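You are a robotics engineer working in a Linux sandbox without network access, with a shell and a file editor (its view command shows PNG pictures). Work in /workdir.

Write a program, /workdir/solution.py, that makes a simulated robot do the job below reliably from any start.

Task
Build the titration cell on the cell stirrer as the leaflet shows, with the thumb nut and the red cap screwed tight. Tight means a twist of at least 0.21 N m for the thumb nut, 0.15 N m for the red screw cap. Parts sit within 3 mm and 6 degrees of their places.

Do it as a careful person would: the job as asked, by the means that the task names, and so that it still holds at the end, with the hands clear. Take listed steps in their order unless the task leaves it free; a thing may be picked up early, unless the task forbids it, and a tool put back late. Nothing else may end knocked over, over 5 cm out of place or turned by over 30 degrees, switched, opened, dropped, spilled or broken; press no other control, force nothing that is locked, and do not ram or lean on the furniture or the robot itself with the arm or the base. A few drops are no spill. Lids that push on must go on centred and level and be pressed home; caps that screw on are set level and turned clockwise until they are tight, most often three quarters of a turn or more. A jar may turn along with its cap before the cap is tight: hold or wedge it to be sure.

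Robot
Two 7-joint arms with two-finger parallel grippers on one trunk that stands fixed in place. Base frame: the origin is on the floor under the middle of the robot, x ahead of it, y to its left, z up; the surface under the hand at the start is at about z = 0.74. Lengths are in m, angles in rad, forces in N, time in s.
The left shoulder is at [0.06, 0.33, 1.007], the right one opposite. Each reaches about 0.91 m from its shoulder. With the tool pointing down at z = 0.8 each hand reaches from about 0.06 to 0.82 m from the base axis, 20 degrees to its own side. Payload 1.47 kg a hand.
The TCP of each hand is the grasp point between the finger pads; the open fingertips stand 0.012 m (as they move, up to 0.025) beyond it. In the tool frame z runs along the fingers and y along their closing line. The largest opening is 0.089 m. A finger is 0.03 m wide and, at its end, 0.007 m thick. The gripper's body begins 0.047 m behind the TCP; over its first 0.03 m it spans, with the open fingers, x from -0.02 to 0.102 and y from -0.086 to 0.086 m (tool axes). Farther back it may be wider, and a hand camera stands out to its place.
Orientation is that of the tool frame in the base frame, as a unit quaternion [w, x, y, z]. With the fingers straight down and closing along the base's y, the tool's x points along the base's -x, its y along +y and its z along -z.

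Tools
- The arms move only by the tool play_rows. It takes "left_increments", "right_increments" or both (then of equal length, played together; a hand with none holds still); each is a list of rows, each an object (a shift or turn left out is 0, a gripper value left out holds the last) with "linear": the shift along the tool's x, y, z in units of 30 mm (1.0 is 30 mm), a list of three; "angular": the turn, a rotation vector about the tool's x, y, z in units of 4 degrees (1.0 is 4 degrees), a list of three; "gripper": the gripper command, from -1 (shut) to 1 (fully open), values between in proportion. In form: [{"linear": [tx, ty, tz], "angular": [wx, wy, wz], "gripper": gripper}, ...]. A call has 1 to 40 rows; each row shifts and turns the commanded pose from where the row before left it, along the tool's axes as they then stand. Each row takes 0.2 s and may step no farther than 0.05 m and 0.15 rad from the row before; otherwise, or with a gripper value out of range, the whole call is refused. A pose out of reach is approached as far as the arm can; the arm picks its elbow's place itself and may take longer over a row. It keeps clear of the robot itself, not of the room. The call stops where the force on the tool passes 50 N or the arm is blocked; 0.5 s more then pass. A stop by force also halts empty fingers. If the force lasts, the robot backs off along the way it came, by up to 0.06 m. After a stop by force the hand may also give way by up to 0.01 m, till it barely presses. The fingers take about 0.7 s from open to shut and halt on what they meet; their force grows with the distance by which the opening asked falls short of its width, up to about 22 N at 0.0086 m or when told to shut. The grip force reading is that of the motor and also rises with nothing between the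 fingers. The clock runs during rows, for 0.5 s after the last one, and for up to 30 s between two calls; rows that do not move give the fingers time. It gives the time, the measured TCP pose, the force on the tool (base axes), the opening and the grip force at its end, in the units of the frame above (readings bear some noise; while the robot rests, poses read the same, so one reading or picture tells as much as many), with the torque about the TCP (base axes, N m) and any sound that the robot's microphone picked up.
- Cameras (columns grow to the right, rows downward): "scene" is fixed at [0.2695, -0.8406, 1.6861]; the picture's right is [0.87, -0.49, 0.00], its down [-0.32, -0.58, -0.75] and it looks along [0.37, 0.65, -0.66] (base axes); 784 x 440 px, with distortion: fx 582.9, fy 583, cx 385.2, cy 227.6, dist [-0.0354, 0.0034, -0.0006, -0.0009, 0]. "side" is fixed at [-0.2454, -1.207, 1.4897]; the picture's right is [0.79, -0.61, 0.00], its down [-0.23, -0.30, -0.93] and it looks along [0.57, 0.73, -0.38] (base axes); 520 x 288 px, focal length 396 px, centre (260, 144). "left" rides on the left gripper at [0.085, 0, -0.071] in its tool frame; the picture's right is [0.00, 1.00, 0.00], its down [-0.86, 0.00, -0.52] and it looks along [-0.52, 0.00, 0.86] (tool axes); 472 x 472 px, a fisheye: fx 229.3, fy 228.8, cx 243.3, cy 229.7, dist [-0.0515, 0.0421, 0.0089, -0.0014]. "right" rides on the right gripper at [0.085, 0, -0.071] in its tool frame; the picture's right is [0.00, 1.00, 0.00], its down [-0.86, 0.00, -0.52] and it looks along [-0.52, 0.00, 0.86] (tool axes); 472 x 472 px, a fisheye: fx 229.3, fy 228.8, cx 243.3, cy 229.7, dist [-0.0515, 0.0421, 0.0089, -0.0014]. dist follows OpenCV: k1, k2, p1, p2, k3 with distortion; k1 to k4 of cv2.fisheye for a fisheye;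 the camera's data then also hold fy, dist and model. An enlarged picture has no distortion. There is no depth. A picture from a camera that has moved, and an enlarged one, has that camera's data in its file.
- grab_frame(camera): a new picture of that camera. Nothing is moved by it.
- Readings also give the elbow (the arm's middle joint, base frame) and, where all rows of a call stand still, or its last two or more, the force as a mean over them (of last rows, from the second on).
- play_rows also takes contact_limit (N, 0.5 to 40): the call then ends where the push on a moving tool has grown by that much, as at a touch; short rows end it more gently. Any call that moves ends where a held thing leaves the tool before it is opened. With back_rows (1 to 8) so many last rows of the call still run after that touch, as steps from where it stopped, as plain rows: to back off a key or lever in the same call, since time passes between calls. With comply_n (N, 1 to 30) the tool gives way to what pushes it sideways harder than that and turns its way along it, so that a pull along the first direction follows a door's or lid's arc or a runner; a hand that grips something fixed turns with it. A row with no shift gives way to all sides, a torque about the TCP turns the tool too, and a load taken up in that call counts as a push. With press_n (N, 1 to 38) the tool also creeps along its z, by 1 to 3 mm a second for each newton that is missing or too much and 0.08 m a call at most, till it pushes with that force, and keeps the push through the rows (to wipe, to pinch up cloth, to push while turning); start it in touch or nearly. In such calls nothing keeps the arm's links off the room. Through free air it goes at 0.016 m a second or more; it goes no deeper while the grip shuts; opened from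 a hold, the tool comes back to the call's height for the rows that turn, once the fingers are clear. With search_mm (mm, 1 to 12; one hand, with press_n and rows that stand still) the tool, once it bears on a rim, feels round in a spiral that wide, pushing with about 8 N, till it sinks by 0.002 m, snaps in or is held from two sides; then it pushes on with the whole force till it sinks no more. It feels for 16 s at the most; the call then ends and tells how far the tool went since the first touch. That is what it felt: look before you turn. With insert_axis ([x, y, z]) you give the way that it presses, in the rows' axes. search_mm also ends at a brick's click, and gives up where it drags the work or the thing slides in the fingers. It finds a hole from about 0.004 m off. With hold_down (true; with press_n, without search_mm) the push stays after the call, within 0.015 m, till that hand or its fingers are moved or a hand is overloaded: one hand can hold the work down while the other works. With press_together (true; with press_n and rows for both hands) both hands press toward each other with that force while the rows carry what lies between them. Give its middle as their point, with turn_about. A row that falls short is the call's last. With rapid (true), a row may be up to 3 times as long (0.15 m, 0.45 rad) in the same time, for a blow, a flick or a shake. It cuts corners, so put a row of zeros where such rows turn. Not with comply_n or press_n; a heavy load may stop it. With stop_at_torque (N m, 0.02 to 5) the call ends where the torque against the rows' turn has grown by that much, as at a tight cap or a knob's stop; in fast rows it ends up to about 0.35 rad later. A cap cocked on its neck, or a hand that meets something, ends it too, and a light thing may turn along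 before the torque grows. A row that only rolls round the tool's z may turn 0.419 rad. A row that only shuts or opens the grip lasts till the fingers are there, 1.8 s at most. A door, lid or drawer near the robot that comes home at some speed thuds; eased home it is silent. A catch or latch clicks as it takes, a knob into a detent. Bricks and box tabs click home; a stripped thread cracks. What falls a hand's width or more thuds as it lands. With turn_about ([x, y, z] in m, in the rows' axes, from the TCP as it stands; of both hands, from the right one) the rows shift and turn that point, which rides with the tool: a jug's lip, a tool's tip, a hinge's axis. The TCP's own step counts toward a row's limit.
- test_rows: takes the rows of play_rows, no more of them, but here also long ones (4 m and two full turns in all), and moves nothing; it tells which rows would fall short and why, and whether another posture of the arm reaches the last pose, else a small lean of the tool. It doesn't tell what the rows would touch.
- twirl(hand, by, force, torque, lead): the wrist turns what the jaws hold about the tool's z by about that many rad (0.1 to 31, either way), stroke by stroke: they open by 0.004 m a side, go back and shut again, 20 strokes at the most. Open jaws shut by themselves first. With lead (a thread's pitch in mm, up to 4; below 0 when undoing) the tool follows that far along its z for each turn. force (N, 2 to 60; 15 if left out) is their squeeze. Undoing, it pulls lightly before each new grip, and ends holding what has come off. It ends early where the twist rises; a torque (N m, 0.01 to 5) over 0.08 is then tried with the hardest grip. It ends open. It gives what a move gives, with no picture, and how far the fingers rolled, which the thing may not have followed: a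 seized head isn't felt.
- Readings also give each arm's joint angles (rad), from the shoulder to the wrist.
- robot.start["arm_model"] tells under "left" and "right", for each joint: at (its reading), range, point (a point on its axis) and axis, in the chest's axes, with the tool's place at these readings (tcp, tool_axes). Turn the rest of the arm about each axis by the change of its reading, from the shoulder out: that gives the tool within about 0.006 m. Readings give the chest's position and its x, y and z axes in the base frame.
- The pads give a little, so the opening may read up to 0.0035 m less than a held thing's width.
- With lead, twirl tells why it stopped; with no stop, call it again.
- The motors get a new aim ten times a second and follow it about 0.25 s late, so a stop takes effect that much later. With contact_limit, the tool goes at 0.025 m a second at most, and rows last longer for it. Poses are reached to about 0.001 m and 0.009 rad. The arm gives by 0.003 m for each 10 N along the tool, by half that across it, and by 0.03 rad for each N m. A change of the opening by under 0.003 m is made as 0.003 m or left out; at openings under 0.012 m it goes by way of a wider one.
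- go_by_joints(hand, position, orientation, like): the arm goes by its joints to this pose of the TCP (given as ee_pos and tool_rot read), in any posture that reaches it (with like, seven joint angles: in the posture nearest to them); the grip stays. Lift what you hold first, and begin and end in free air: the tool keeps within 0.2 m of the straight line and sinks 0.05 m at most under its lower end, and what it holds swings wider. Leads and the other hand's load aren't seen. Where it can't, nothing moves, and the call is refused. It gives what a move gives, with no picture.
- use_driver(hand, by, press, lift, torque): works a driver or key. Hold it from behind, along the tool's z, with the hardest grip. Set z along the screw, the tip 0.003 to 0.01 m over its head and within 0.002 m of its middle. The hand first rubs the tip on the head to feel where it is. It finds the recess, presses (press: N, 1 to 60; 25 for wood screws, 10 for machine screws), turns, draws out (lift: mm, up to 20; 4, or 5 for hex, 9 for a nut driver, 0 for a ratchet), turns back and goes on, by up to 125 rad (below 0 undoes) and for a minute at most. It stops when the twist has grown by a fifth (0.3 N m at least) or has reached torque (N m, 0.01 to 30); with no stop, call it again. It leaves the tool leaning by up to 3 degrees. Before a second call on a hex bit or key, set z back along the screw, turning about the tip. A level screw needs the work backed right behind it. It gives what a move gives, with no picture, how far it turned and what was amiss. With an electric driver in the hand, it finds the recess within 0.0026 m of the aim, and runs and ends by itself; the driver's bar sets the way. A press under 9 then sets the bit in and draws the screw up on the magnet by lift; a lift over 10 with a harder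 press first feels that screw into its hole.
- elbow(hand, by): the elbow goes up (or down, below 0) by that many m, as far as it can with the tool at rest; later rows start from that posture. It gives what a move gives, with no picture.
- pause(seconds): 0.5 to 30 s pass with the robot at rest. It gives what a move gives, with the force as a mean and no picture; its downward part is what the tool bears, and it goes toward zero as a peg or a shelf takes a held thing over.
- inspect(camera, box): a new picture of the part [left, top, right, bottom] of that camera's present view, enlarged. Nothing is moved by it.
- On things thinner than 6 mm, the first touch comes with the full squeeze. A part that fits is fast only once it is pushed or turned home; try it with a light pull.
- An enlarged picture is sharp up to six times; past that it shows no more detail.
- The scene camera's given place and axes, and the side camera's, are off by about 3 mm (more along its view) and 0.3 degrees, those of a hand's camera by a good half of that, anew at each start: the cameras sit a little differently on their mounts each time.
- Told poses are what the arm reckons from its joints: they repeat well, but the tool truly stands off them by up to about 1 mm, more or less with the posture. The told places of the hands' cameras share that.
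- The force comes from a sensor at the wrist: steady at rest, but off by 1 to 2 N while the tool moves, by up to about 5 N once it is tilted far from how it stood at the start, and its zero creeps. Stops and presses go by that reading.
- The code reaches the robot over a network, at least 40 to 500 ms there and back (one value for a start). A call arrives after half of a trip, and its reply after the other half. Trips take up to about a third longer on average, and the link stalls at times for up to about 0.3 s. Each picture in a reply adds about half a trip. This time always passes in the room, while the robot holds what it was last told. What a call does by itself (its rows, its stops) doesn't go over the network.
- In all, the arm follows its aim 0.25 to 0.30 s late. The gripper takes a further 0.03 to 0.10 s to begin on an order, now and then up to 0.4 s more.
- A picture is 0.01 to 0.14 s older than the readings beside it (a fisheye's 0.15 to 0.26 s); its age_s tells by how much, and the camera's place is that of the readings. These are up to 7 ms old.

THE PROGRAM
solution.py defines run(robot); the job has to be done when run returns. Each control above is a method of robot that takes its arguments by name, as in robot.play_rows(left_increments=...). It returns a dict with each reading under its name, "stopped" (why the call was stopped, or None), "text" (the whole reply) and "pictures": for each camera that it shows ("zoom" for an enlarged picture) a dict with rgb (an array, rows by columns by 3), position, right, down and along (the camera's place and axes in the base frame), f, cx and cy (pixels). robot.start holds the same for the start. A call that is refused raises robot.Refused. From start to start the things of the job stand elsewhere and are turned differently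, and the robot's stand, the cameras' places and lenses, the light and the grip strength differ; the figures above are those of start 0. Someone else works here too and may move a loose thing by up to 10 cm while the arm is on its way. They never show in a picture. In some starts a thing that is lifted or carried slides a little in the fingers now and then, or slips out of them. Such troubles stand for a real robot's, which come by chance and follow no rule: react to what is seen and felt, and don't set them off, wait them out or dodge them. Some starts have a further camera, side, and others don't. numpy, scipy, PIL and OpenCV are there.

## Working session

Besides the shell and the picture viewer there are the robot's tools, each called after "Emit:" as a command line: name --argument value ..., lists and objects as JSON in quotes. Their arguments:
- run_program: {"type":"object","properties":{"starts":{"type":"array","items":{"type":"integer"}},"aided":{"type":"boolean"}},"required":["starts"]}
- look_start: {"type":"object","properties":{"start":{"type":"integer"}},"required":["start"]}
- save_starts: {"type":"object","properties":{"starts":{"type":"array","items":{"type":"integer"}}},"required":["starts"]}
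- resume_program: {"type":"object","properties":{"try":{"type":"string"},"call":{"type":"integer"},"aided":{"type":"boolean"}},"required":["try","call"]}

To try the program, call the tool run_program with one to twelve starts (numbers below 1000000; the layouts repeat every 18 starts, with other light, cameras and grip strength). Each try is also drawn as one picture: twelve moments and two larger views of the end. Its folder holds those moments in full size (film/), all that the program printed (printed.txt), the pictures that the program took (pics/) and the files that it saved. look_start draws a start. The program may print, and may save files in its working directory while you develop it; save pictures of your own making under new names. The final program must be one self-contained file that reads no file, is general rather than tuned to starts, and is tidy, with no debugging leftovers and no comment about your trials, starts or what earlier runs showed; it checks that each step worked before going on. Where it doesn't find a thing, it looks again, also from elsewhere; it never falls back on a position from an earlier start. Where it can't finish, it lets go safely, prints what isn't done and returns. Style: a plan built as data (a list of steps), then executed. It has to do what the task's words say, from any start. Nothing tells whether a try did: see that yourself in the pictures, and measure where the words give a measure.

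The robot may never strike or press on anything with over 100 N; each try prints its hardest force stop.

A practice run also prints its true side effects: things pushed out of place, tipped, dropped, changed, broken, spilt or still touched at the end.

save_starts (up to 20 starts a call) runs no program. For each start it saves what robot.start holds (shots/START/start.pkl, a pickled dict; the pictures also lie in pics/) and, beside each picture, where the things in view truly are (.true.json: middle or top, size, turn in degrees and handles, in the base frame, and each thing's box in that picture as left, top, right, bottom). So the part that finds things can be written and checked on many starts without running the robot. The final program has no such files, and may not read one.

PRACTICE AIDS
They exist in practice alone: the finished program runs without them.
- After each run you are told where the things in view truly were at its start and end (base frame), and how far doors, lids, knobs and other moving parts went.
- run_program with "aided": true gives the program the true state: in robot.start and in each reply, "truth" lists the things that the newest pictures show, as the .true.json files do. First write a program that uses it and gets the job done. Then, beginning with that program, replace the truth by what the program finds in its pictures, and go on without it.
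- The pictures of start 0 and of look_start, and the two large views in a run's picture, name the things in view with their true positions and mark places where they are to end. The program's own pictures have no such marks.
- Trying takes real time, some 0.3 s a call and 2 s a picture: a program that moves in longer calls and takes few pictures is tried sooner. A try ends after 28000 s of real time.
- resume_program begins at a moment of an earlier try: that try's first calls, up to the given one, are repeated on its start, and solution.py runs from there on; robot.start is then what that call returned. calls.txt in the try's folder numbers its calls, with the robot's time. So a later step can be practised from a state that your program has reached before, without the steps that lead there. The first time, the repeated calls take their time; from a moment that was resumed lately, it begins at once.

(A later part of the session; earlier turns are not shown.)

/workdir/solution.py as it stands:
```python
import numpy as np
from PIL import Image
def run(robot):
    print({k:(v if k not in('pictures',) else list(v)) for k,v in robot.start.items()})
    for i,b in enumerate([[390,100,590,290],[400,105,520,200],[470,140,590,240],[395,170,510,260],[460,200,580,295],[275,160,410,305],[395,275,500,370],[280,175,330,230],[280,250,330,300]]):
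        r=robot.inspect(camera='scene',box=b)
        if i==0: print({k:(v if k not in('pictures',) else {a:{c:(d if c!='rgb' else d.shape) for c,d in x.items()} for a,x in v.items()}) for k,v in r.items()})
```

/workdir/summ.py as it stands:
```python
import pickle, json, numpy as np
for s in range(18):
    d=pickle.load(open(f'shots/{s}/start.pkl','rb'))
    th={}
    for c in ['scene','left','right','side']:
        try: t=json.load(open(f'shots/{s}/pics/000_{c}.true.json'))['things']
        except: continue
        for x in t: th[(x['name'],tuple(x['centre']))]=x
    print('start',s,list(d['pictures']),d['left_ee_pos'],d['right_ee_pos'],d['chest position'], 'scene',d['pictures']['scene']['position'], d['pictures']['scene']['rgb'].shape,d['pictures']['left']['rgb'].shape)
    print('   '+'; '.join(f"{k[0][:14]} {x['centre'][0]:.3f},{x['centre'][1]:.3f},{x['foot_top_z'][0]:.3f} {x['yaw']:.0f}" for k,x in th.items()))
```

View /workdir/v/m0.png

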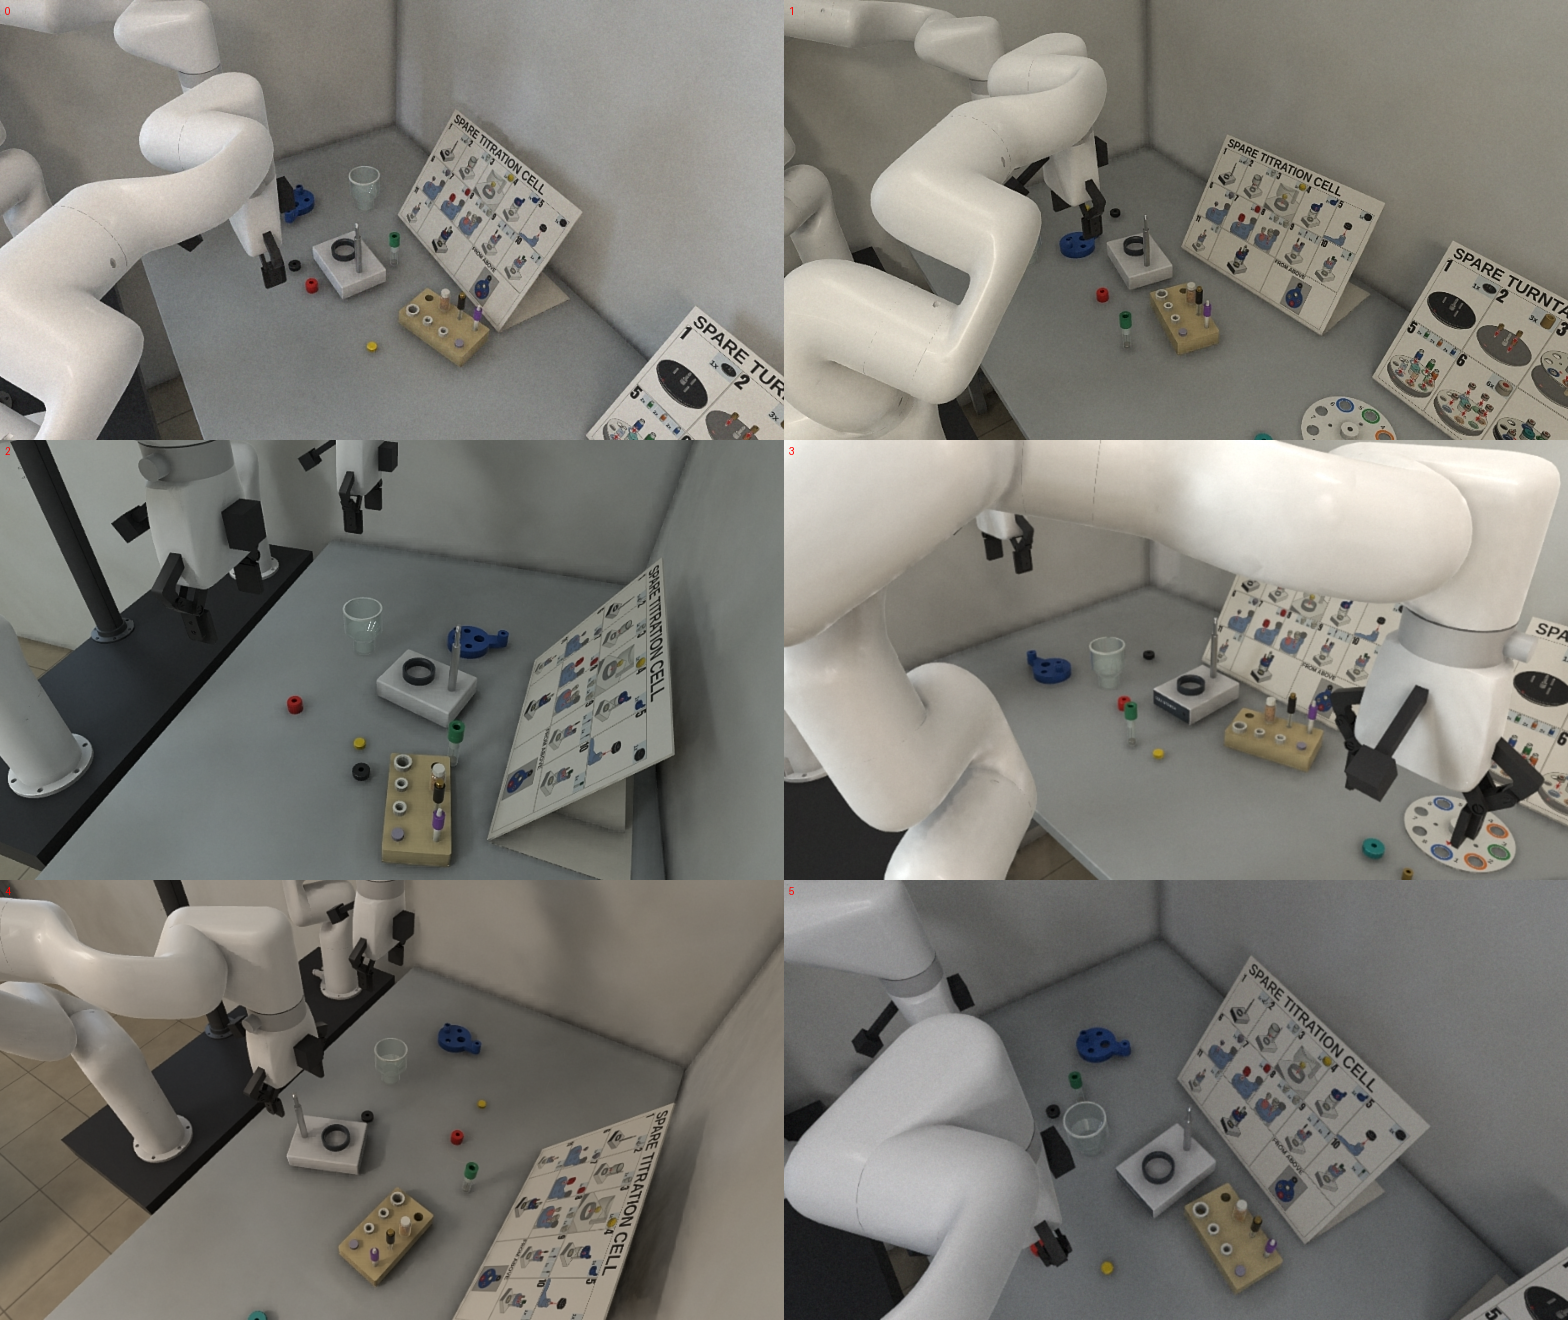

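View /workdir/v/m1.png

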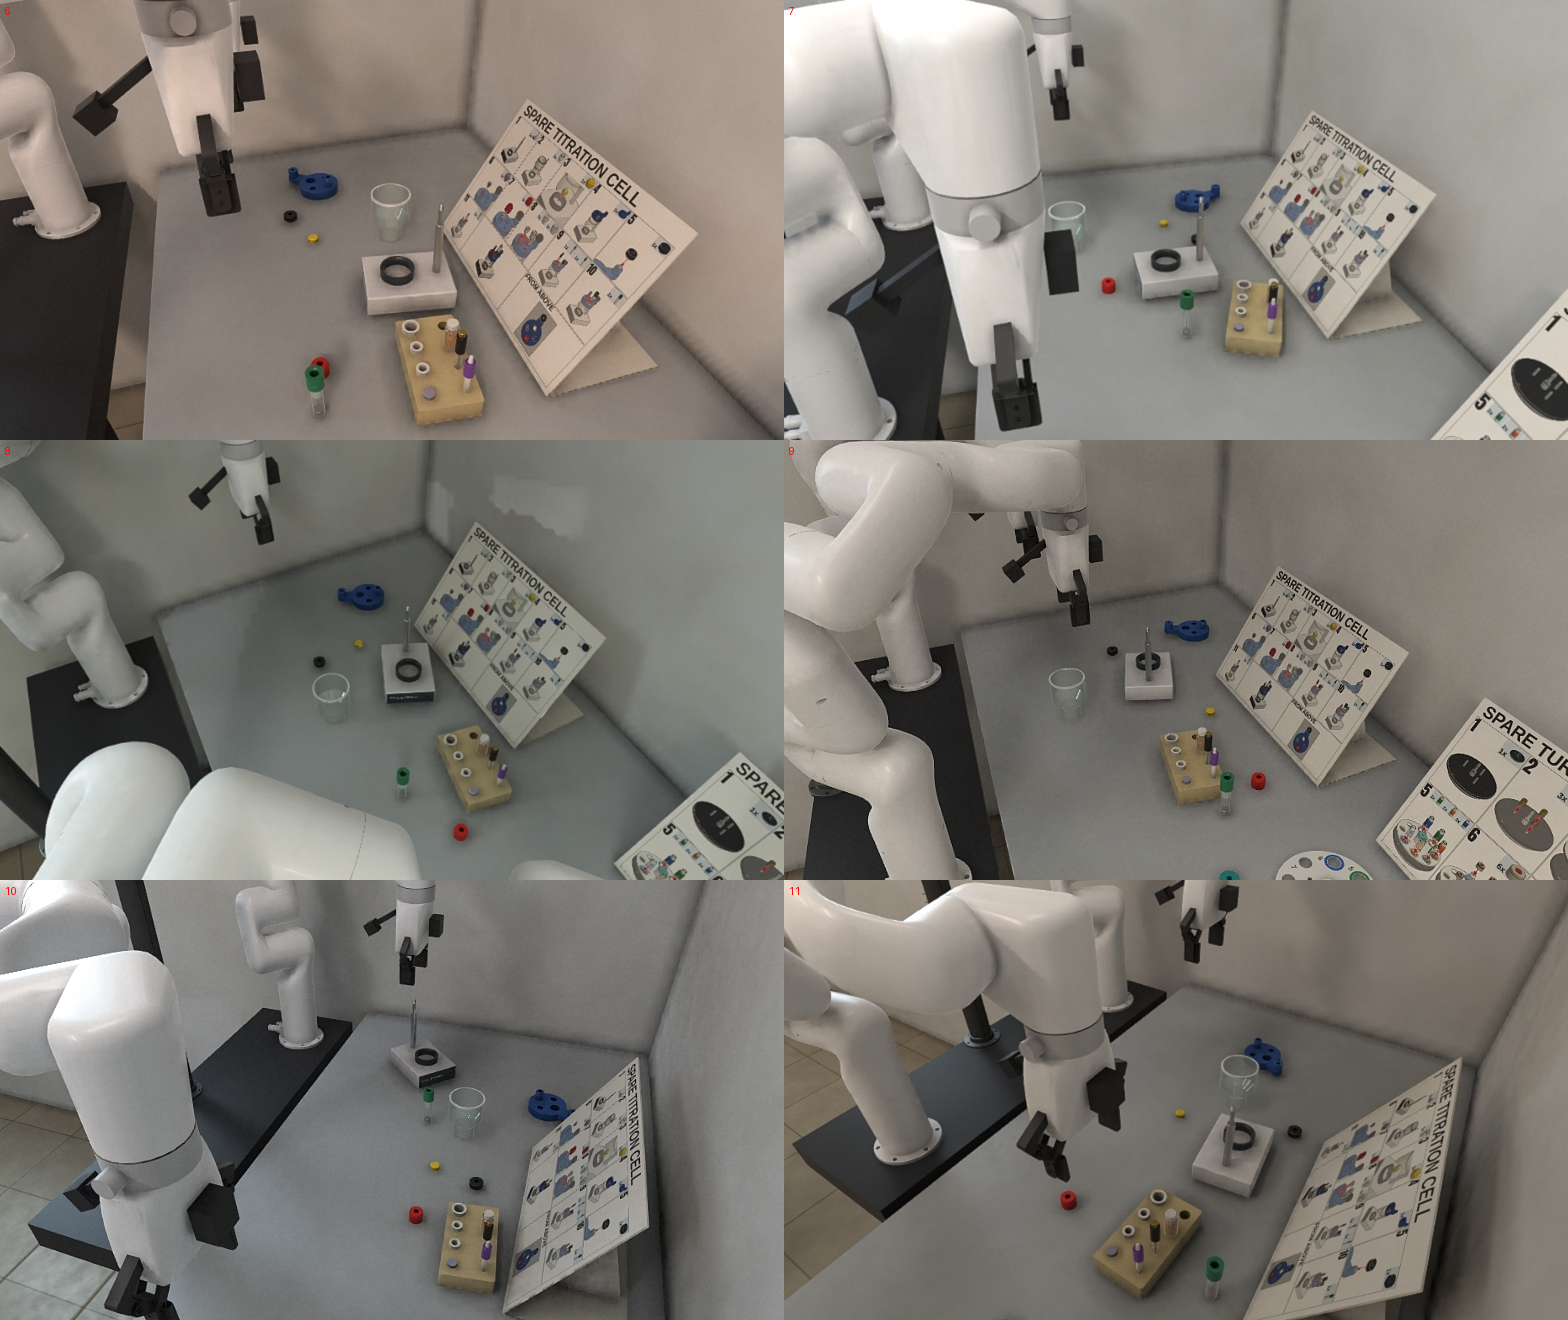

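View /workdir/v/m2.png

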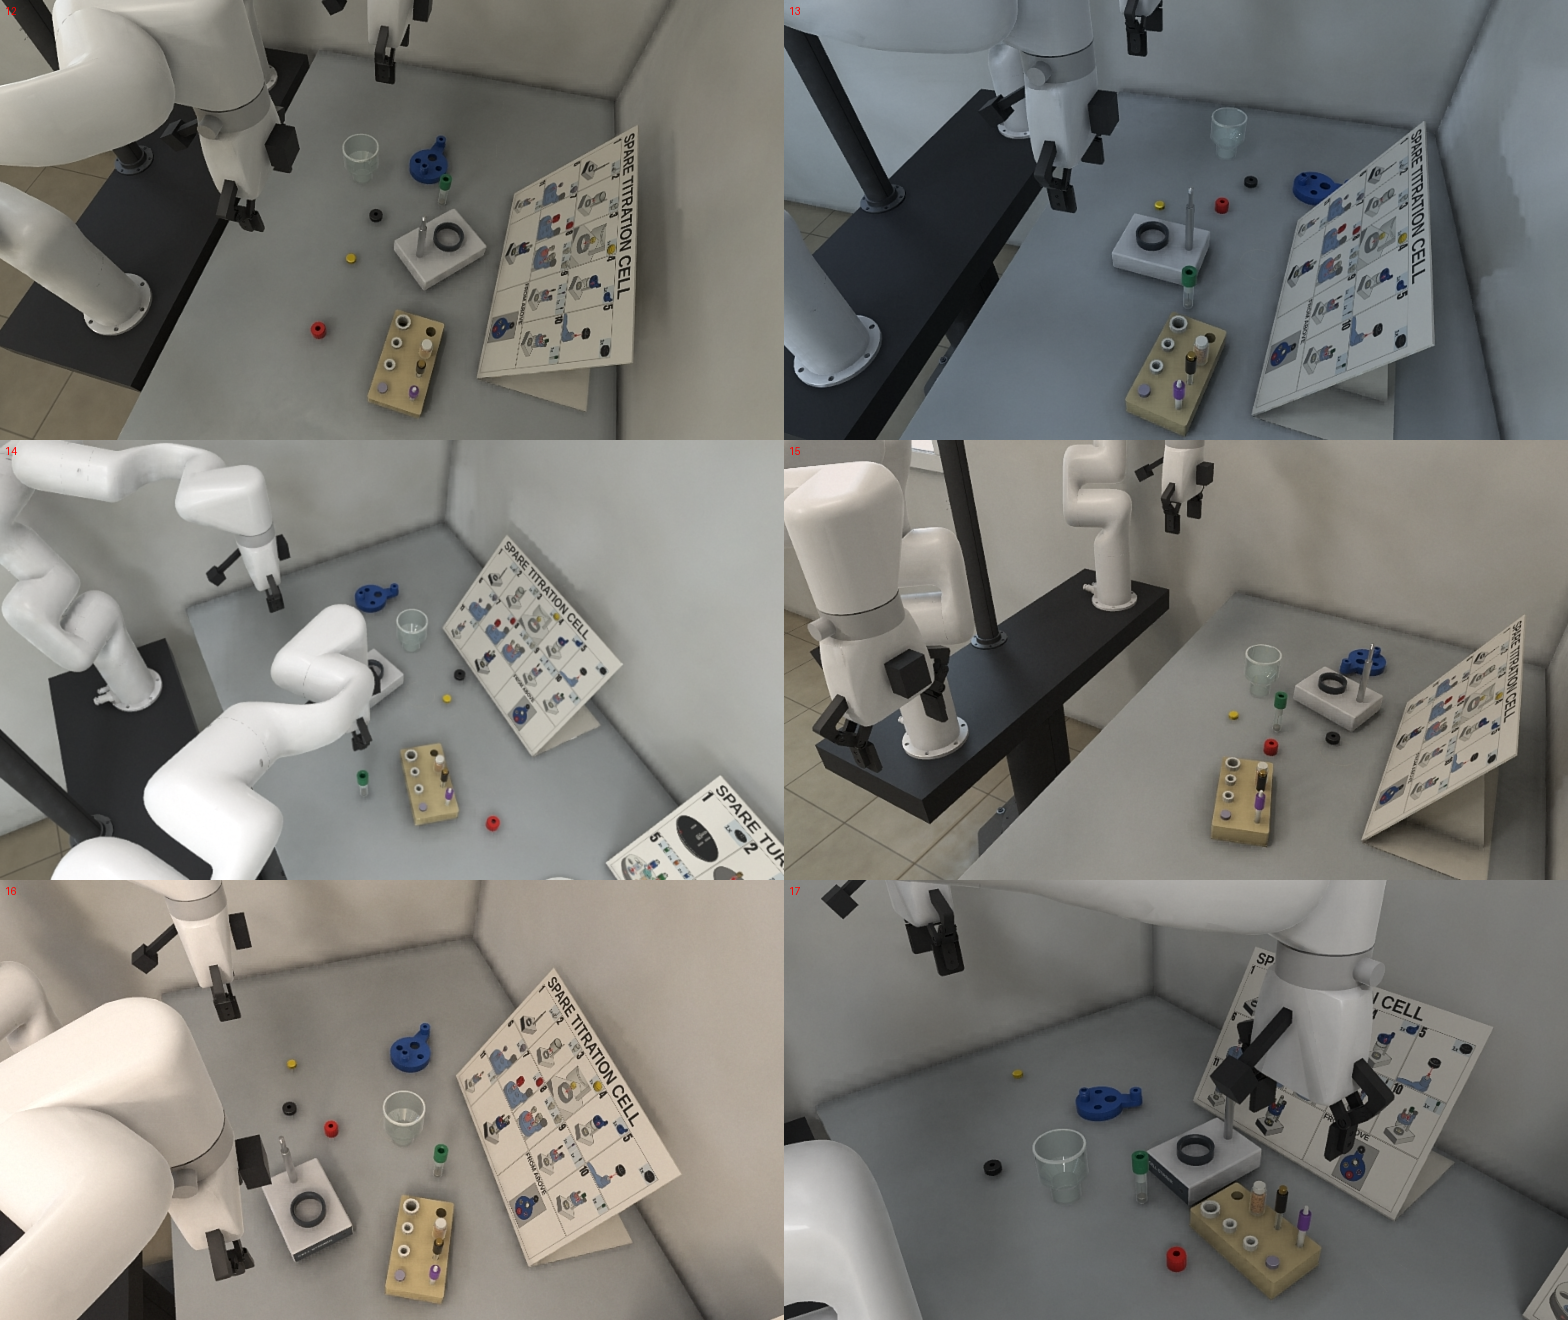

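```bash
cd /workdir
cat > dev.py <<'EOF'
import numpy as np, pickle, cv2
from scipy.spatial.transform import Rotation as Rot
def quat(q): return Rot.from_quat([q[1],q[2],q[3],q[0]]).as_matrix()
def toq(R):
    q=Rot.from_matrix(R).as_quat(); return [float(q[3]),float(q[0]),float(q[1]),float(q[2])]
def Rz(a): return Rot.from_rotvec([0,0,a]).as_matrix()
def Ry(a): return Rot.from_rotvec([0,a,0]).as_matrix()
def Rx(a): return Rot.from_rotvec([a,0,0]).as_matrix()
def tool(az,tilt=0.):
    "az: azimuth of tool x (camera side); tilt: tool z leans toward the camera side azimuth"
    return Rz(az)@np.diag([1.,-1,-1])@Ry(tilt)
CAM=np.array([0.085,0,-0.071])
class D:
    def __init__(s,robot):
        s.r=robot; s.last=dict(robot.start); s.n=0; s.log=[]
    def upd(s,r):
        for k,v in r.items():
            if k!='pictures': s.last[k]=v
        return r
    def pose(s,h): return np.array(s.last[h+'_ee_pos']),quat(s.last[h+'_tool_rot'])
    def rows(s,h,p,R,step=0.04,astep=0.13,grip=None,p0=None,R0=None):
        if p0 is None: p0,R0=s.pose(h)
        rv=Rot.from_matrix(R0.T@R).as_rotvec()
        n=max(1,int(np.ceil(max(np.linalg.norm(p-p0)/step,np.linalg.norm(rv)/astep))))
        out=[];Rk=R0
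        for i in range(n):
            row={'linear':list(map(float,Rk.T@(p-p0)/n/0.03)),'angular':list(map(float,rv/n/np.radians(4)))}
            if grip is not None: row['gripper']=grip
            out.append(row);Rk=Rk@Rot.from_rotvec(rv/n).as_matrix()
        return out
    def play(s,h,rows,**k):
        for i in range(0,len(rows),40):
            r=s.upd(s.r.play_rows(**{h+'_increments':rows[i:i+40]},**k))
            if r['stopped']: print('  stopped:',r['stopped']); break
        return r
    def move(s,h,p,R=None,step=0.04,astep=0.13,grip=None,**k):
        p=np.array(p,float)
        if R is None: R=s.pose(h)[1]
        r=s.play(h,s.rows(h,p,R,step,astep,grip),**k)
        q,Q=s.pose(h)
        print(h,'move',np.round(p,4),'err',np.round((q-p)*1e3,1),round(float(np.degrees(Rot.from_matrix(R.T@Q).magnitude())),2),'F',s.last[h+'_wrist_force'],'w',s.last[h+'_width'],s.last[h+'_finger_force'],'t',s.last['time_s'])
        return r
    def joints(s,h,p,R,like=None):
        k={} if like is None else {'like':list(map(float,like))}
        r=s.upd(s.r.go_by_joints(hand=h,position=list(map(float,p)),orientation=toq(R),**k))
        q,Q=s.pose(h)
        print(h,'joints',np.round(p,4),'err',np.round((q-p)*1e3,1),s.last[h+'_joint angles'],r['stopped'],'t',s.last['time_s'])
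        return r
    def grip(s,h,w,n=2):
        g=float(np.clip(w/0.089*2-1,-1,1))
        r=s.play(h,[{'gripper':g}]*n); print(h,'grip',w,'->',s.last[h+'_width'],s.last[h+'_finger_force']); return r
    def cam(s,h):
        p,R=s.pose(h); a=np.radians(31.06)
        return p+R@CAM, R@np.array([[0,1,0],[-np.cos(a),0,-np.sin(a)],[-np.sin(a),0,np.cos(a)]]).T
    def pix(s,h,P):
        if h in('scene','side'):
            c=s.r.start['pictures'][h]; v=np.array([c['right'],c['down'],c['along']])@(np.array(P)-c['position'])
            return np.array([c['cx']+c['f']*v[0]/v[2],c['cy']+c['f']*v[1]/v[2]])
        c,A=s.cam(h); v=A.T@(np.array(P)-c); r=np.hypot(v[0],v[1]); t=np.arctan2(r,v[2])
        td=t*(1-0.0515*t**2+0.0421*t**4+0.0089*t**6-0.0014*t**8)
        return np.array([243.3+229.3*td*v[0]/r,229.7+228.8*td*v[1]/r])
    def zoom(s,h,P,half,name=None):
        u,v=s.pix(h,P); hh=half*440/784 if h=='scene' else half
        r=s.r.inspect(camera=h,box=[int(u-half),int(v-hh),int(u+half),int(v+hh)])
        pic=r['pictures']['zoom']; s.save(pic,name,h,r); return pic
    def frame(s,h,name=None):
        r=s.r.grab_frame(camera=h); pic=r['pictures'][h]; s.save(pic,name,h,r); return pic
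    def save(s,pic,name,h,r):
        if name:
            pic=dict(pic); pic['cam']=h; pic['truth']=r.get('truth')
            if h in('left','right'): pic['tcp']=s.pose(h); pic['width']=s.last[h+'_width']
            pickle.dump(pic,open(name+'.pkl','wb'))
    def view(s,h,P,az,elev,dist,joints=True,like=None):
        "camera on azimuth az from P, elev above the horizon, looking at P"
        tilt=np.radians(31.06)-(np.pi/2-elev)
        R=tool(az,tilt); c=np.array(P)+dist*np.array([np.cos(az)*np.cos(elev),np.sin(az)*np.cos(elev),np.sin(elev)])
        return s.joints(h,c-R@CAM,R,like) if joints else s.move(h,c-R@CAM,R)
def T(robot,name,i=0): return [t for t in robot.start['truth'] if t['name']==name][i]
EOF
cat > e1.py <<'EOF'
def run(robot):
    d=D(robot); rad=np.radians
    r=d.move('left',d.pose('left')[0]+[0,0.1,0]); print(r['text']); print(list(r.keys()), list(r.get('pictures',{})))
    r=d.move('right',[0.55,-0.15,1.05],tool(rad(180+40),rad(-10)))
    d.frame('right','leaf')
    for i,P in enumerate([[0.83,0.02,0.87],[0.84,-0.12,0.87],[0.8,-0.2,0.78],[0.8,-0.05,0.78]]):
        d.zoom('right',P,55,f'leaf{i}')
    d.move('right',[0.42,-0.3,1.08],tool(rad(200),0))
    lid=np.array(T(robot,'cell lid')['centre'])
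    for i,(az,el,ds) in enumerate([(0,90,0.2),(60,60,0.2),(-90,45,0.2),(90,40,0.2)]):
        try:
            r=d.view('left',lid,rad(az),rad(el),ds+0.04)
            if i==0: print(r['text'])
            d.zoom('left',lid,70,f'lid{i}')
        except robot.Refused as e: print('refused',e)
    d.frame('left','lf'); d.frame('scene','sc')
EOF
cat dev.py e1.py > solution.py
```

```text
(no output)
```

Emit:
run_program --starts '[16]' --aided true

```text
start 16: the program ran to its end; ended at 20 s after 16 calls; force stops 0; side effects: none; picture: runs/003_start16/film.png
truly, at the start (base frame, m): cell stirrer middle [0.472, -0.07, 0.831], turned 12.0 degrees; glass cell body middle [0.68, 0.037, 0.79], turned 56.0 degrees; stirring disc middle [0.504, 0.277, 0.745], turned 154.0 degrees; cell lid middle [0.77, 0.244, 0.76], turned -46.0 degrees; rubber septum middle [0.593, -0.233, 0.774], turned -116.0 degrees; wide joint sleeve middle [0.646, -0.125, 0.772], turned -116.0 degrees; narrow joint sleeve middle [0.628, -0.161, 0.772], turned -116.0 degrees; narrow joint sleeve middle [0.611, -0.197, 0.772], turned -116.0 degrees; generator electrode middle [0.718, -0.06, 0.785], turned 140.0 degrees; orange drying tube middle [0.675, -0.184, 0.793], turned -116.0 degrees; black indicator electrode middle [0.657, -0.22, 0.796], turned -116.0 degrees; gas inlet tube middle [0.64, -0.256, 0.794], turned -116.0 degrees; thumb nut middle [0.48, 0.158, 0.748], turned -129.0 degrees; red screw cap middle [0.55, 0.087, 0.751], turned -140.0 degrees; electrode holder middle [0.643, -0.191, 0.757], turned -116.0 degrees; turntable knob middle [0.55, -0.445, 0.748], turned 90.0 degrees
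truly, at the end (base frame, m): cell stirrer middle [0.472, -0.07, 0.831], turned 12.0 degrees; glass cell body middle [0.68, 0.037, 0.79], turned 56.0 degrees; stirring disc middle [0.504, 0.277, 0.745], turned 154.0 degrees; cell lid middle [0.77, 0.244, 0.76], turned -46.0 degrees; rubber septum middle [0.593, -0.233, 0.774], turned -116.0 degrees; wide joint sleeve middle [0.646, -0.125, 0.772], turned -116.0 degrees; narrow joint sleeve middle [0.628, -0.161, 0.772], turned -116.0 degrees; narrow joint sleeve middle [0.611, -0.197, 0.772], turned -116.0 degrees; generator electrode middle [0.718, -0.06, 0.785], turned 140.0 degrees; orange drying tube middle [0.675, -0.184, 0.793], turned -116.0 degrees; black indicator electrode middle [0.657, -0.22, 0.796], turned -116.0 degrees; gas inlet tube middle [0.64, -0.256, 0.794], turned -116.0 degrees; thumb nut middle [0.48, 0.158, 0.748], turned -129.0 degrees; red screw cap middle [0.55, 0.087, 0.751], turned -140.0 degrees; turntable knob middle [0.55, -0.445, 0.748], turned 90.0 degrees; electrode holder middle [0.643, -0.191, 0.757], turned -116.0 degrees
 0.0888 0.1 t 1.4
time_s: 1.4
left_ee_pos: [0.4293, 0.2743, 1.0558]
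left_tool_rot: [0.001, -0.001, 1.0, -0.001]
left_wrist_force: [-0.3, -0.1, -0.6]
left_wrist_torque: [0.03, -0.06, 0.0]
left_width: 0.0888
left_finger_force: 0.1
left_joint angles: [0.599, -0.391, -0.37, 2.142, -0.141, 1.367, -2.859]
left_elbow: [0.0161, 0.383, 1.2971]
right_ee_pos: [0.4049, -0.2252, 1.0916]
right_tool_rot: [0.001, 0.0, 1.0, 0.001]
right_wrist_force: [0.2, -0.1, -0.1]
right_wrist_torque: [0.01, 0.02, 0.0]
right_width: 0.0888
right_finger_force: 0.1
right_joint angles: [1.365, -0.625, -0.757, 2.053, -0.414, 1.569, -2.431]
right_elbow: [0.067, -0.4751, 1.267]
left joints allow a turn about the tool's z of: [1.222, -6.283]
chest position: [-0.0001, 0.0, 1.0069]
chest axes: [[1.0, 0.0, 0.0], [0.0, 1.0, 0.0], [0.0, 0.0, 1.0]]
['stopped', 'text', 'time_s', 'left_ee_pos', 'left_tool_rot', 'left_wrist_force', 'left_wrist_torque', 'left_width', 'left_finger_force', 'left_joint angles', 'left_elbow', 'right_ee_pos', 'right_tool_rot', 'right_wrist_force', 'right_wrist_torque', 'right_width', 'right_finger_force', 'right_joint angles', 'right_elbow', "left joints allow a turn about the tool's z of", 'chest position', 'chest axes', 'truth', 'pictures'] []
right move [ 0.55 -0.15  1.05] err [ 0.  -0.8  0.7] 0.19 F [-1.1, -0.2, 0.3] w 0.0888 0.0 t 3.7
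right move [ 0.42 -0.3   1.08] err [-0.7  0.5 -0.1] 0.18 F [0.0, -0.2, -0.2] w 0.0888 0.1 t 9.2
left joints [0.7338 0.244  0.8953] err [ 0.1 -0.4  0.3] [0.867, 0.677, -0.826, 1.768, 0.838, 0.442, -0.391] None t 13.2
time_s: 13.2
left_ee_pos: [0.7339, 0.2436, 0.8956]
left_tool_rot: [0.0, 0.963, 0.001, 0.268]
left_wrist_force: [-0.2, 0.3, 0.1]
left_wrist_torque: [-0.06, -0.03, -0.06]
left_width: 0.0888
left_finger_force: 0.2
left_joint angles: [0.867, 0.677, -0.826, 1.768, 0.838, 0.442, -0.391]
left_elbow: [0.226, 0.1941, 1.2131]
right_ee_pos: [0.4196, -0.2988, 1.0799]
right_tool_rot: [0.0, -0.174, 0.985, -0.001]
right_wrist_force: [0.2, 0.0, 0.0]
right_wrist_torque: [0.0, 0.03, 0.0]
right_width: 0.0888
right_finger_force: 0.1
right_joint angles: [1.478, -0.86, -0.883, 2.056, -0.634, 1.693, -2.77]
right_elbow: [0.0821, -0.5331, 1.2229]
chest position: [-0.0001, 0.0, 1.0069]
chest axes: [[1.0, 0.0, 0.0], [0.0, 1.0, 0.0], [0.0, 0.0, 1.0]]
refused it found no way there; nothing moved
refused it found no way there; nothing moved
left joints [0.77   0.3244 0.8747] err [ 0.1  0.6 -0.1] [-0.093, 1.127, -0.033, 0.592, 0.363, 1.464, 1.417] None t 17.9
```

```bash
cd /workdir; ls runs/003_start16 runs/003_start16/pics; cat runs/003_start16/pics/00[12]*.json | head -c 1500; cat > mo.py <<'EOF'
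import sys
from PIL import Image, ImageDraw
out=sys.argv[1]; cols=int(sys.argv[2]); fs=sys.argv[3:]
ims=[Image.open(f).convert('RGB') for f in fs]
w=max(i.width for i in ims); h=max(i.height for i in ims)
W=Image.new('RGB',(w*cols,h*((len(ims)+cols-1)//cols)))
for k,i in enumerate(ims):
    ImageDraw.Draw(i).text((3,3),fs[k].split('/')[-1],fill=(255,0,255)); W.paste(i,((k%cols)*w,(k//cols)*h))
W.save(out)
EOF
python3 mo.py v/a.png 3 runs/003_start16/pics/00[1-8]*.png runs/003_start16/pics/009*.png
```

```text
runs/003_start16:
calls.txt
film
film.png
leaf.pkl
leaf0.pkl
leaf1.pkl
leaf2.pkl
leaf3.pkl
lf.pkl
lid0.pkl
lid3.pkl
pics
printed.txt
sc.pkl
solution.py

runs/003_start16/pics:
000_left.json
000_left.png
000_right.json
000_right.png
000_scene.json
000_scene.png
000_side.json
000_side.png
003_right.json
003_right.png
004_zoom.json
004_zoom.png
005_zoom.json
005_zoom.png
007_zoom.json
007_zoom.png
008_zoom.json
008_zoom.png
012_zoom.json
012_zoom.png
016_zoom.json
016_zoom.png
018_left.json
018_left.png
019_scene.json
019_scene.pngcat: 'runs/003_start16/pics/00[12]*.json': No such file or directory
Traceback (most recent call last):
  File "/workdir/mo.py", line 4, in <module>
    ims=[Image.open(f).convert('RGB') for f in fs]
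         ~~~~~~~~~~^^^
FileNotFoundError: [Errno 2] No such file or directory: 'runs/003_start16/pics/009*.png'
```

View /workdir/v/a.png

```text
The path /workdir/v/a.png does not exist. Please provide a valid path.
```

```bash
cd /workdir; cat runs/003_start16/pics/003*.json runs/003_start16/pics/004*.json; python3 mo.py v/a.png 3 runs/003_start16/pics/00[3-8]*.png runs/003_start16/pics/01[268]*.png
```

```text
{"position": [0.4767, -0.2127, 1.1049], "right": [-0.6421, 0.7666, 0.0004], "down": [0.5763, 0.4824, 0.6597], "along": [0.5055, 0.4238, -0.7515], "f": 229.3, "cx": 243.3, "cy": 229.7, "fy": 228.8, "dist": [-0.0515, 0.0421, 0.0089, -0.0014], "model": "fisheye", "age_s": 0.237}{"position": [0.4767, -0.2127, 1.105], "right": [-0.6419, 0.7668, 0.0001], "down": [0.5763, 0.4823, 0.6598], "along": [0.5058, 0.4235, -0.7515], "f": 789.0, "cx": 339.3, "cy": -74.1, "age_s": 0.231}
```

View /workdir/v/a.png

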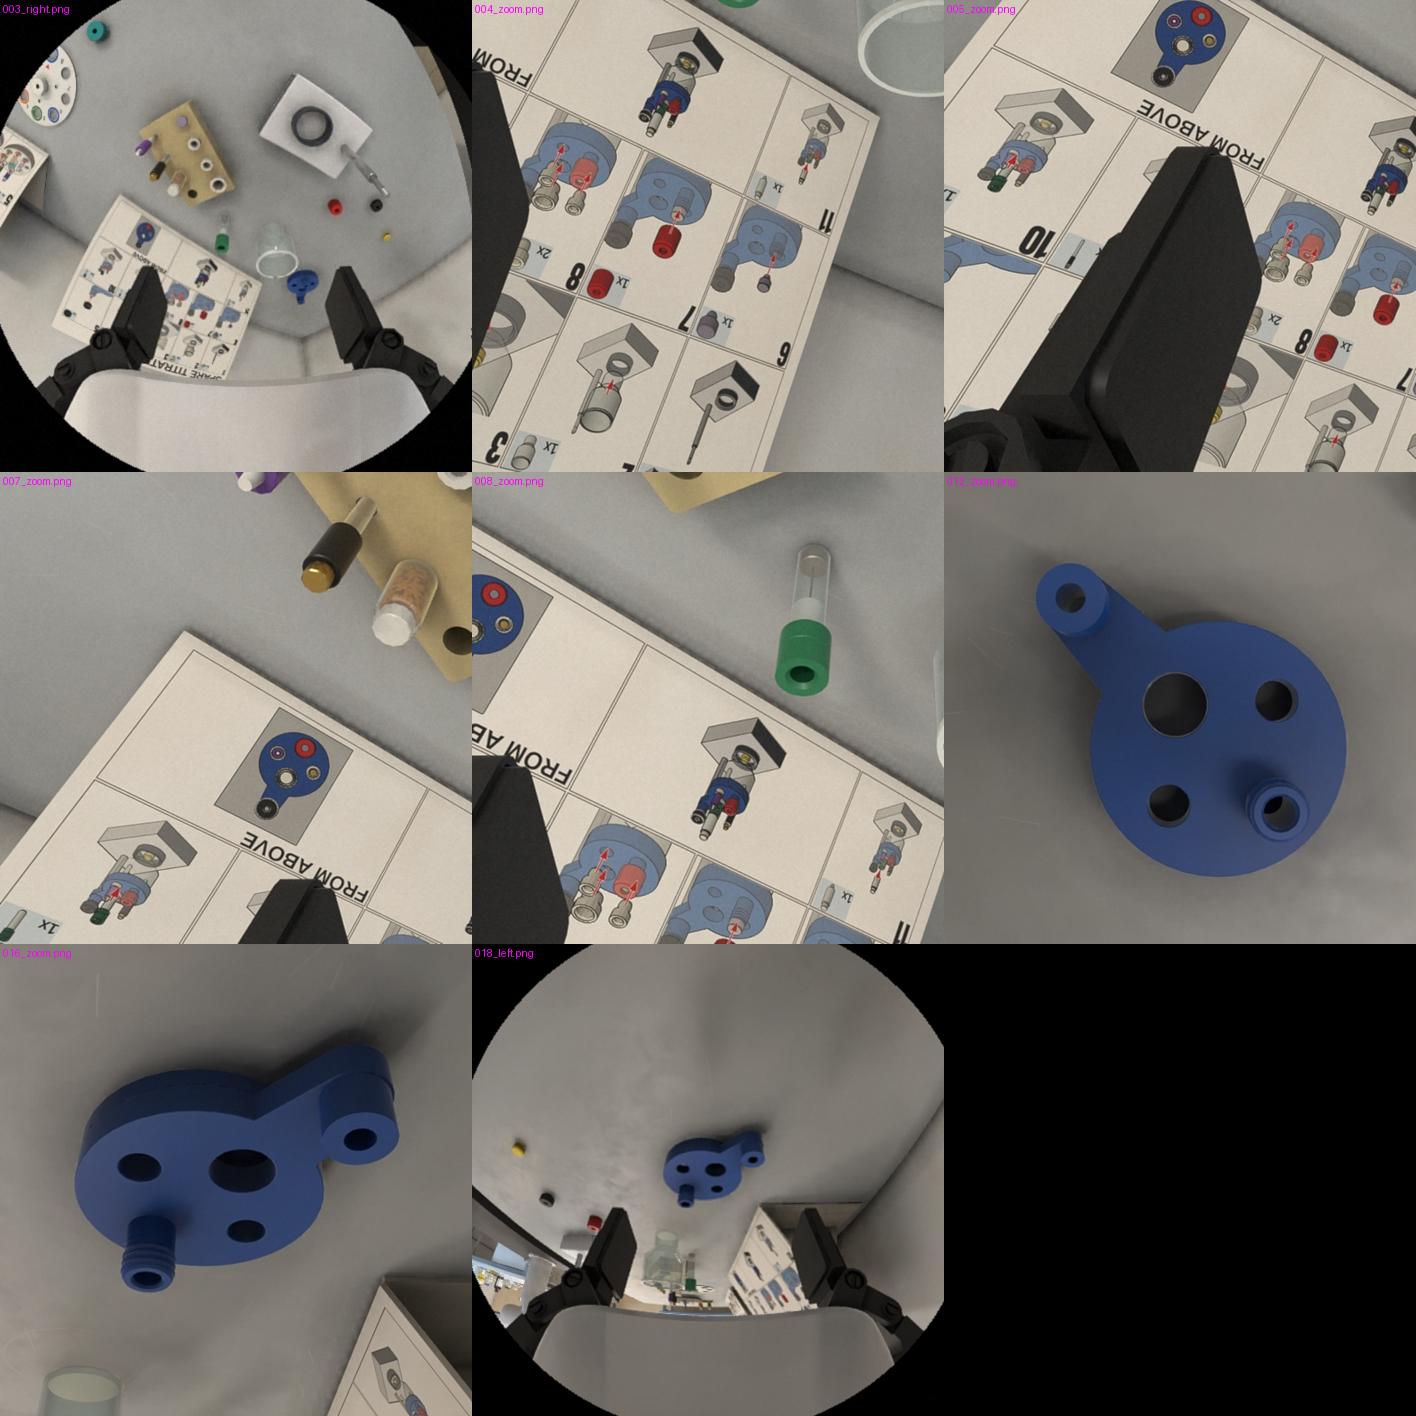

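```bash
cd /workdir; cat > e2.py <<'EOF'
def run(robot):
    d=D(robot); rad=np.radians
    P=np.array([0.45,-0.05,1.02])
    d.move('left',[0.42,0.3,1.08])
    d.move('right',P,tool(rad(180)))
    r=d.view('left',P+[0,0,0.03],rad(90),0,0.30)
    d.frame('left','g_side_full')
    d.zoom('left',P+[0,0,0.05],110,'g_side_wide')
    for w in [0.089,0.03]:
        d.grip('right',w,5); d.zoom('left',P+[0,0,0.01],45,f'g_side_{int(w*1000)}')
    d.move('right',P,tool(rad(270)))
    for w in [0.089,0.075,0.06,0.045,0.03,0.02,0.0]:
        d.grip('right',w,5); d.zoom('left',P+[0,0,0.02],75,f'g_front_{int(w*1000)}')
        if w in(0.03,): d.zoom('left',P+[0,0,0.00],40,f'g_frontz_{int(w*1000)}'); d.zoom('left',P+[0,0,0.07],120,f'g_frontw_{int(w*1000)}')
        if w in(0.0,0.02,0.089): d.zoom('right',d.pose('right')[0],60 if w<0.05 else 110,f'g_own_{int(w*1000)}')
    r=robot.test_rows(right_increments=[{'linear':[0,10,0]},{'linear':[0,10,0]},{'angular':[0,0,40]}]); print(r)
    r=robot.test_rows(right_increments=[{'linear':[0,1,0]}]); print(r)
    # repeated small calls: does the command drift?
    for i in range(4):
        d.play('right',[{'linear':[0,0,0]}]); print(d.pose('right')[0])
    for i in range(4):
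        d.play('right',[{'linear':[0.0003/0.03,0,0]}]); print(d.pose('right')[0])
    r=d.upd(robot.pause(seconds=1)); print(d.pose('right')[0])
EOF
cat dev.py e2.py > solution.py
```

```text
(no output)
```

Emit:
run_program --starts '[11]'

```text
start 11: the program ran to its end; ended at 52 s after 40 calls; force stops 0; side effects: none; picture: runs/004_start11/film.png
truly, at the start (base frame, m): cell stirrer middle [0.625, -0.033, 0.831], turned -173.0 degrees; glass cell body middle [0.555, 0.12, 0.79], turned 107.0 degrees; stirring disc middle [0.475, 0.022, 0.745], turned -27.0 degrees; cell lid middle [0.552, 0.289, 0.76], turned -127.0 degrees; rubber septum middle [0.562, -0.326, 0.774], turned -93.0 degrees; wide joint sleeve middle [0.568, -0.206, 0.772], turned -93.0 degrees; narrow joint sleeve middle [0.566, -0.246, 0.772], turned -93.0 degrees; narrow joint sleeve middle [0.564, -0.286, 0.772], turned -93.0 degrees; generator electrode middle [0.715, -0.291, 0.785], turned -1.0 degrees; orange drying tube middle [0.618, -0.249, 0.793], turned -93.0 degrees; black indicator electrode middle [0.616, -0.288, 0.796], turned -93.0 degrees; gas inlet tube middle [0.614, -0.328, 0.794], turned -93.0 degrees; thumb nut middle [0.698, 0.094, 0.748], turned -9.0 degrees; red screw cap middle [0.428, -0.275, 0.751], turned -110.0 degrees; electrode holder middle [0.591, -0.267, 0.757], turned -93.0 degrees; turntable knob middle [0.5, -0.495, 0.748], turned 90.0 degrees
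truly, at the end (base frame, m): cell stirrer middle [0.625, -0.033, 0.831], turned -173.0 degrees; glass cell body middle [0.555, 0.12, 0.79], turned 107.0 degrees; stirring disc middle [0.475, 0.022, 0.745], turned -27.0 degrees; cell lid middle [0.552, 0.289, 0.76], turned -127.0 degrees; rubber septum middle [0.562, -0.326, 0.774], turned -93.0 degrees; wide joint sleeve middle [0.568, -0.206, 0.772], turned -93.0 degrees; narrow joint sleeve middle [0.566, -0.246, 0.772], turned -93.0 degrees; narrow joint sleeve middle [0.564, -0.286, 0.772], turned -93.0 degrees; generator electrode middle [0.715, -0.291, 0.785], turned -1.0 degrees; orange drying tube middle [0.618, -0.249, 0.793], turned -93.0 degrees; black indicator electrode middle [0.616, -0.288, 0.796], turned -93.0 degrees; gas inlet tube middle [0.614, -0.328, 0.794], turned -93.0 degrees; thumb nut middle [0.698, 0.094, 0.748], turned -9.0 degrees; red screw cap middle [0.428, -0.275, 0.751], turned -110.0 degrees; electrode holder middle [0.591, -0.267, 0.757], turned -93.0 degrees
left move [0.42 0.3  1.08] err [ 0.2 -0.6 -0.4] 0.0 F [-0.1, 0.0, -0.1] w 0.0887 0.0 t 2.1
right move [ 0.45 -0.05  1.02] err [ 0.8 -0.3  0.3] 0.28 F [0.2, -0.2, -0.2] w 0.0887 0.1 t 4.6
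left joints [0.45   0.1453 1.0862] err [ 0.  -0.1  0.2] [-0.065, -0.262, 0.023, 2.244, 1.059, 1.401, 1.192] None t 10.9
right grip 0.089 -> 0.0887 0.0
right grip 0.03 -> 0.0296 0.0
right move [ 0.45 -0.05  1.02] err [ 0.8  0.3 -0.6] 7.87 F [0.3, -0.5, 0.3] w 0.0296 0.1 t 20.4
right grip 0.089 -> 0.0884 0.1
right grip 0.075 -> 0.0745 0.0
right grip 0.06 -> 0.0597 0.0
right grip 0.045 -> 0.0449 0.0
right grip 0.03 -> 0.0296 0.0
right grip 0.02 -> 0.0196 0.0
right grip 0.0 -> 0.0 22.9
{'stopped': None, 'text': "right hand would fall short: row 2, 3 (row 2: the arm would meet the robot's body; short by 0.126 m and 0.0 rad; no clear posture reaches the last pose from here; it does with the tool turned by [-0.14, -0.227, 0.0] rad about the base axes)", 'right hand would fall short': "row 2, 3 (row 2: the arm would meet the robot's body; short by 0.126 m and 0.0 rad; no clear posture reaches the last pose from here; it does with the tool turned by [-0.14, -0.227, 0.0] rad about the base axes)", 'pictures': {}}
{'stopped': None, 'text': 'every row is in reach', 'every row is in reach': '', 'pictures': {}}
[ 0.4508 -0.0499  1.0197]
[ 0.4508 -0.0499  1.0197]
[ 0.4508 -0.0499  1.0197]
[ 0.4508 -0.0499  1.0197]
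[ 0.4508 -0.0499  1.0197]
[ 0.4508 -0.0499  1.0197]
[ 0.4504 -0.0513  1.0199]
[ 0.4504 -0.0513  1.0199]
[ 0.4504 -0.0513  1.0199]
```

```bash
cd /workdir; cat > pk.py <<'EOF'
import sys,pickle,glob
from PIL import Image, ImageDraw
out=sys.argv[1]; cols=int(sys.argv[2]); run=sys.argv[3]; names=sys.argv[4:]
ims=[Image.fromarray(pickle.load(open(f'{run}/{n}.pkl','rb'))['rgb']) for n in names]
w=max(i.width for i in ims); h=max(i.height for i in ims)
W=Image.new('RGB',(w*cols,h*((len(ims)+cols-1)//cols)))
for k,i in enumerate(ims):
    ImageDraw.Draw(i).text((3,3),names[k],fill=(255,0,255)); W.paste(i,((k%cols)*w,(k//cols)*h))
W.save(out)
EOF
python3 pk.py v/a.png 3 runs/004_start11 g_side_wide g_side_89 g_side_30 g_front_89 g_frontz_30 g_frontw_30 g_own_0 g_own_20 g_own_89
```

```text
(no output)
```

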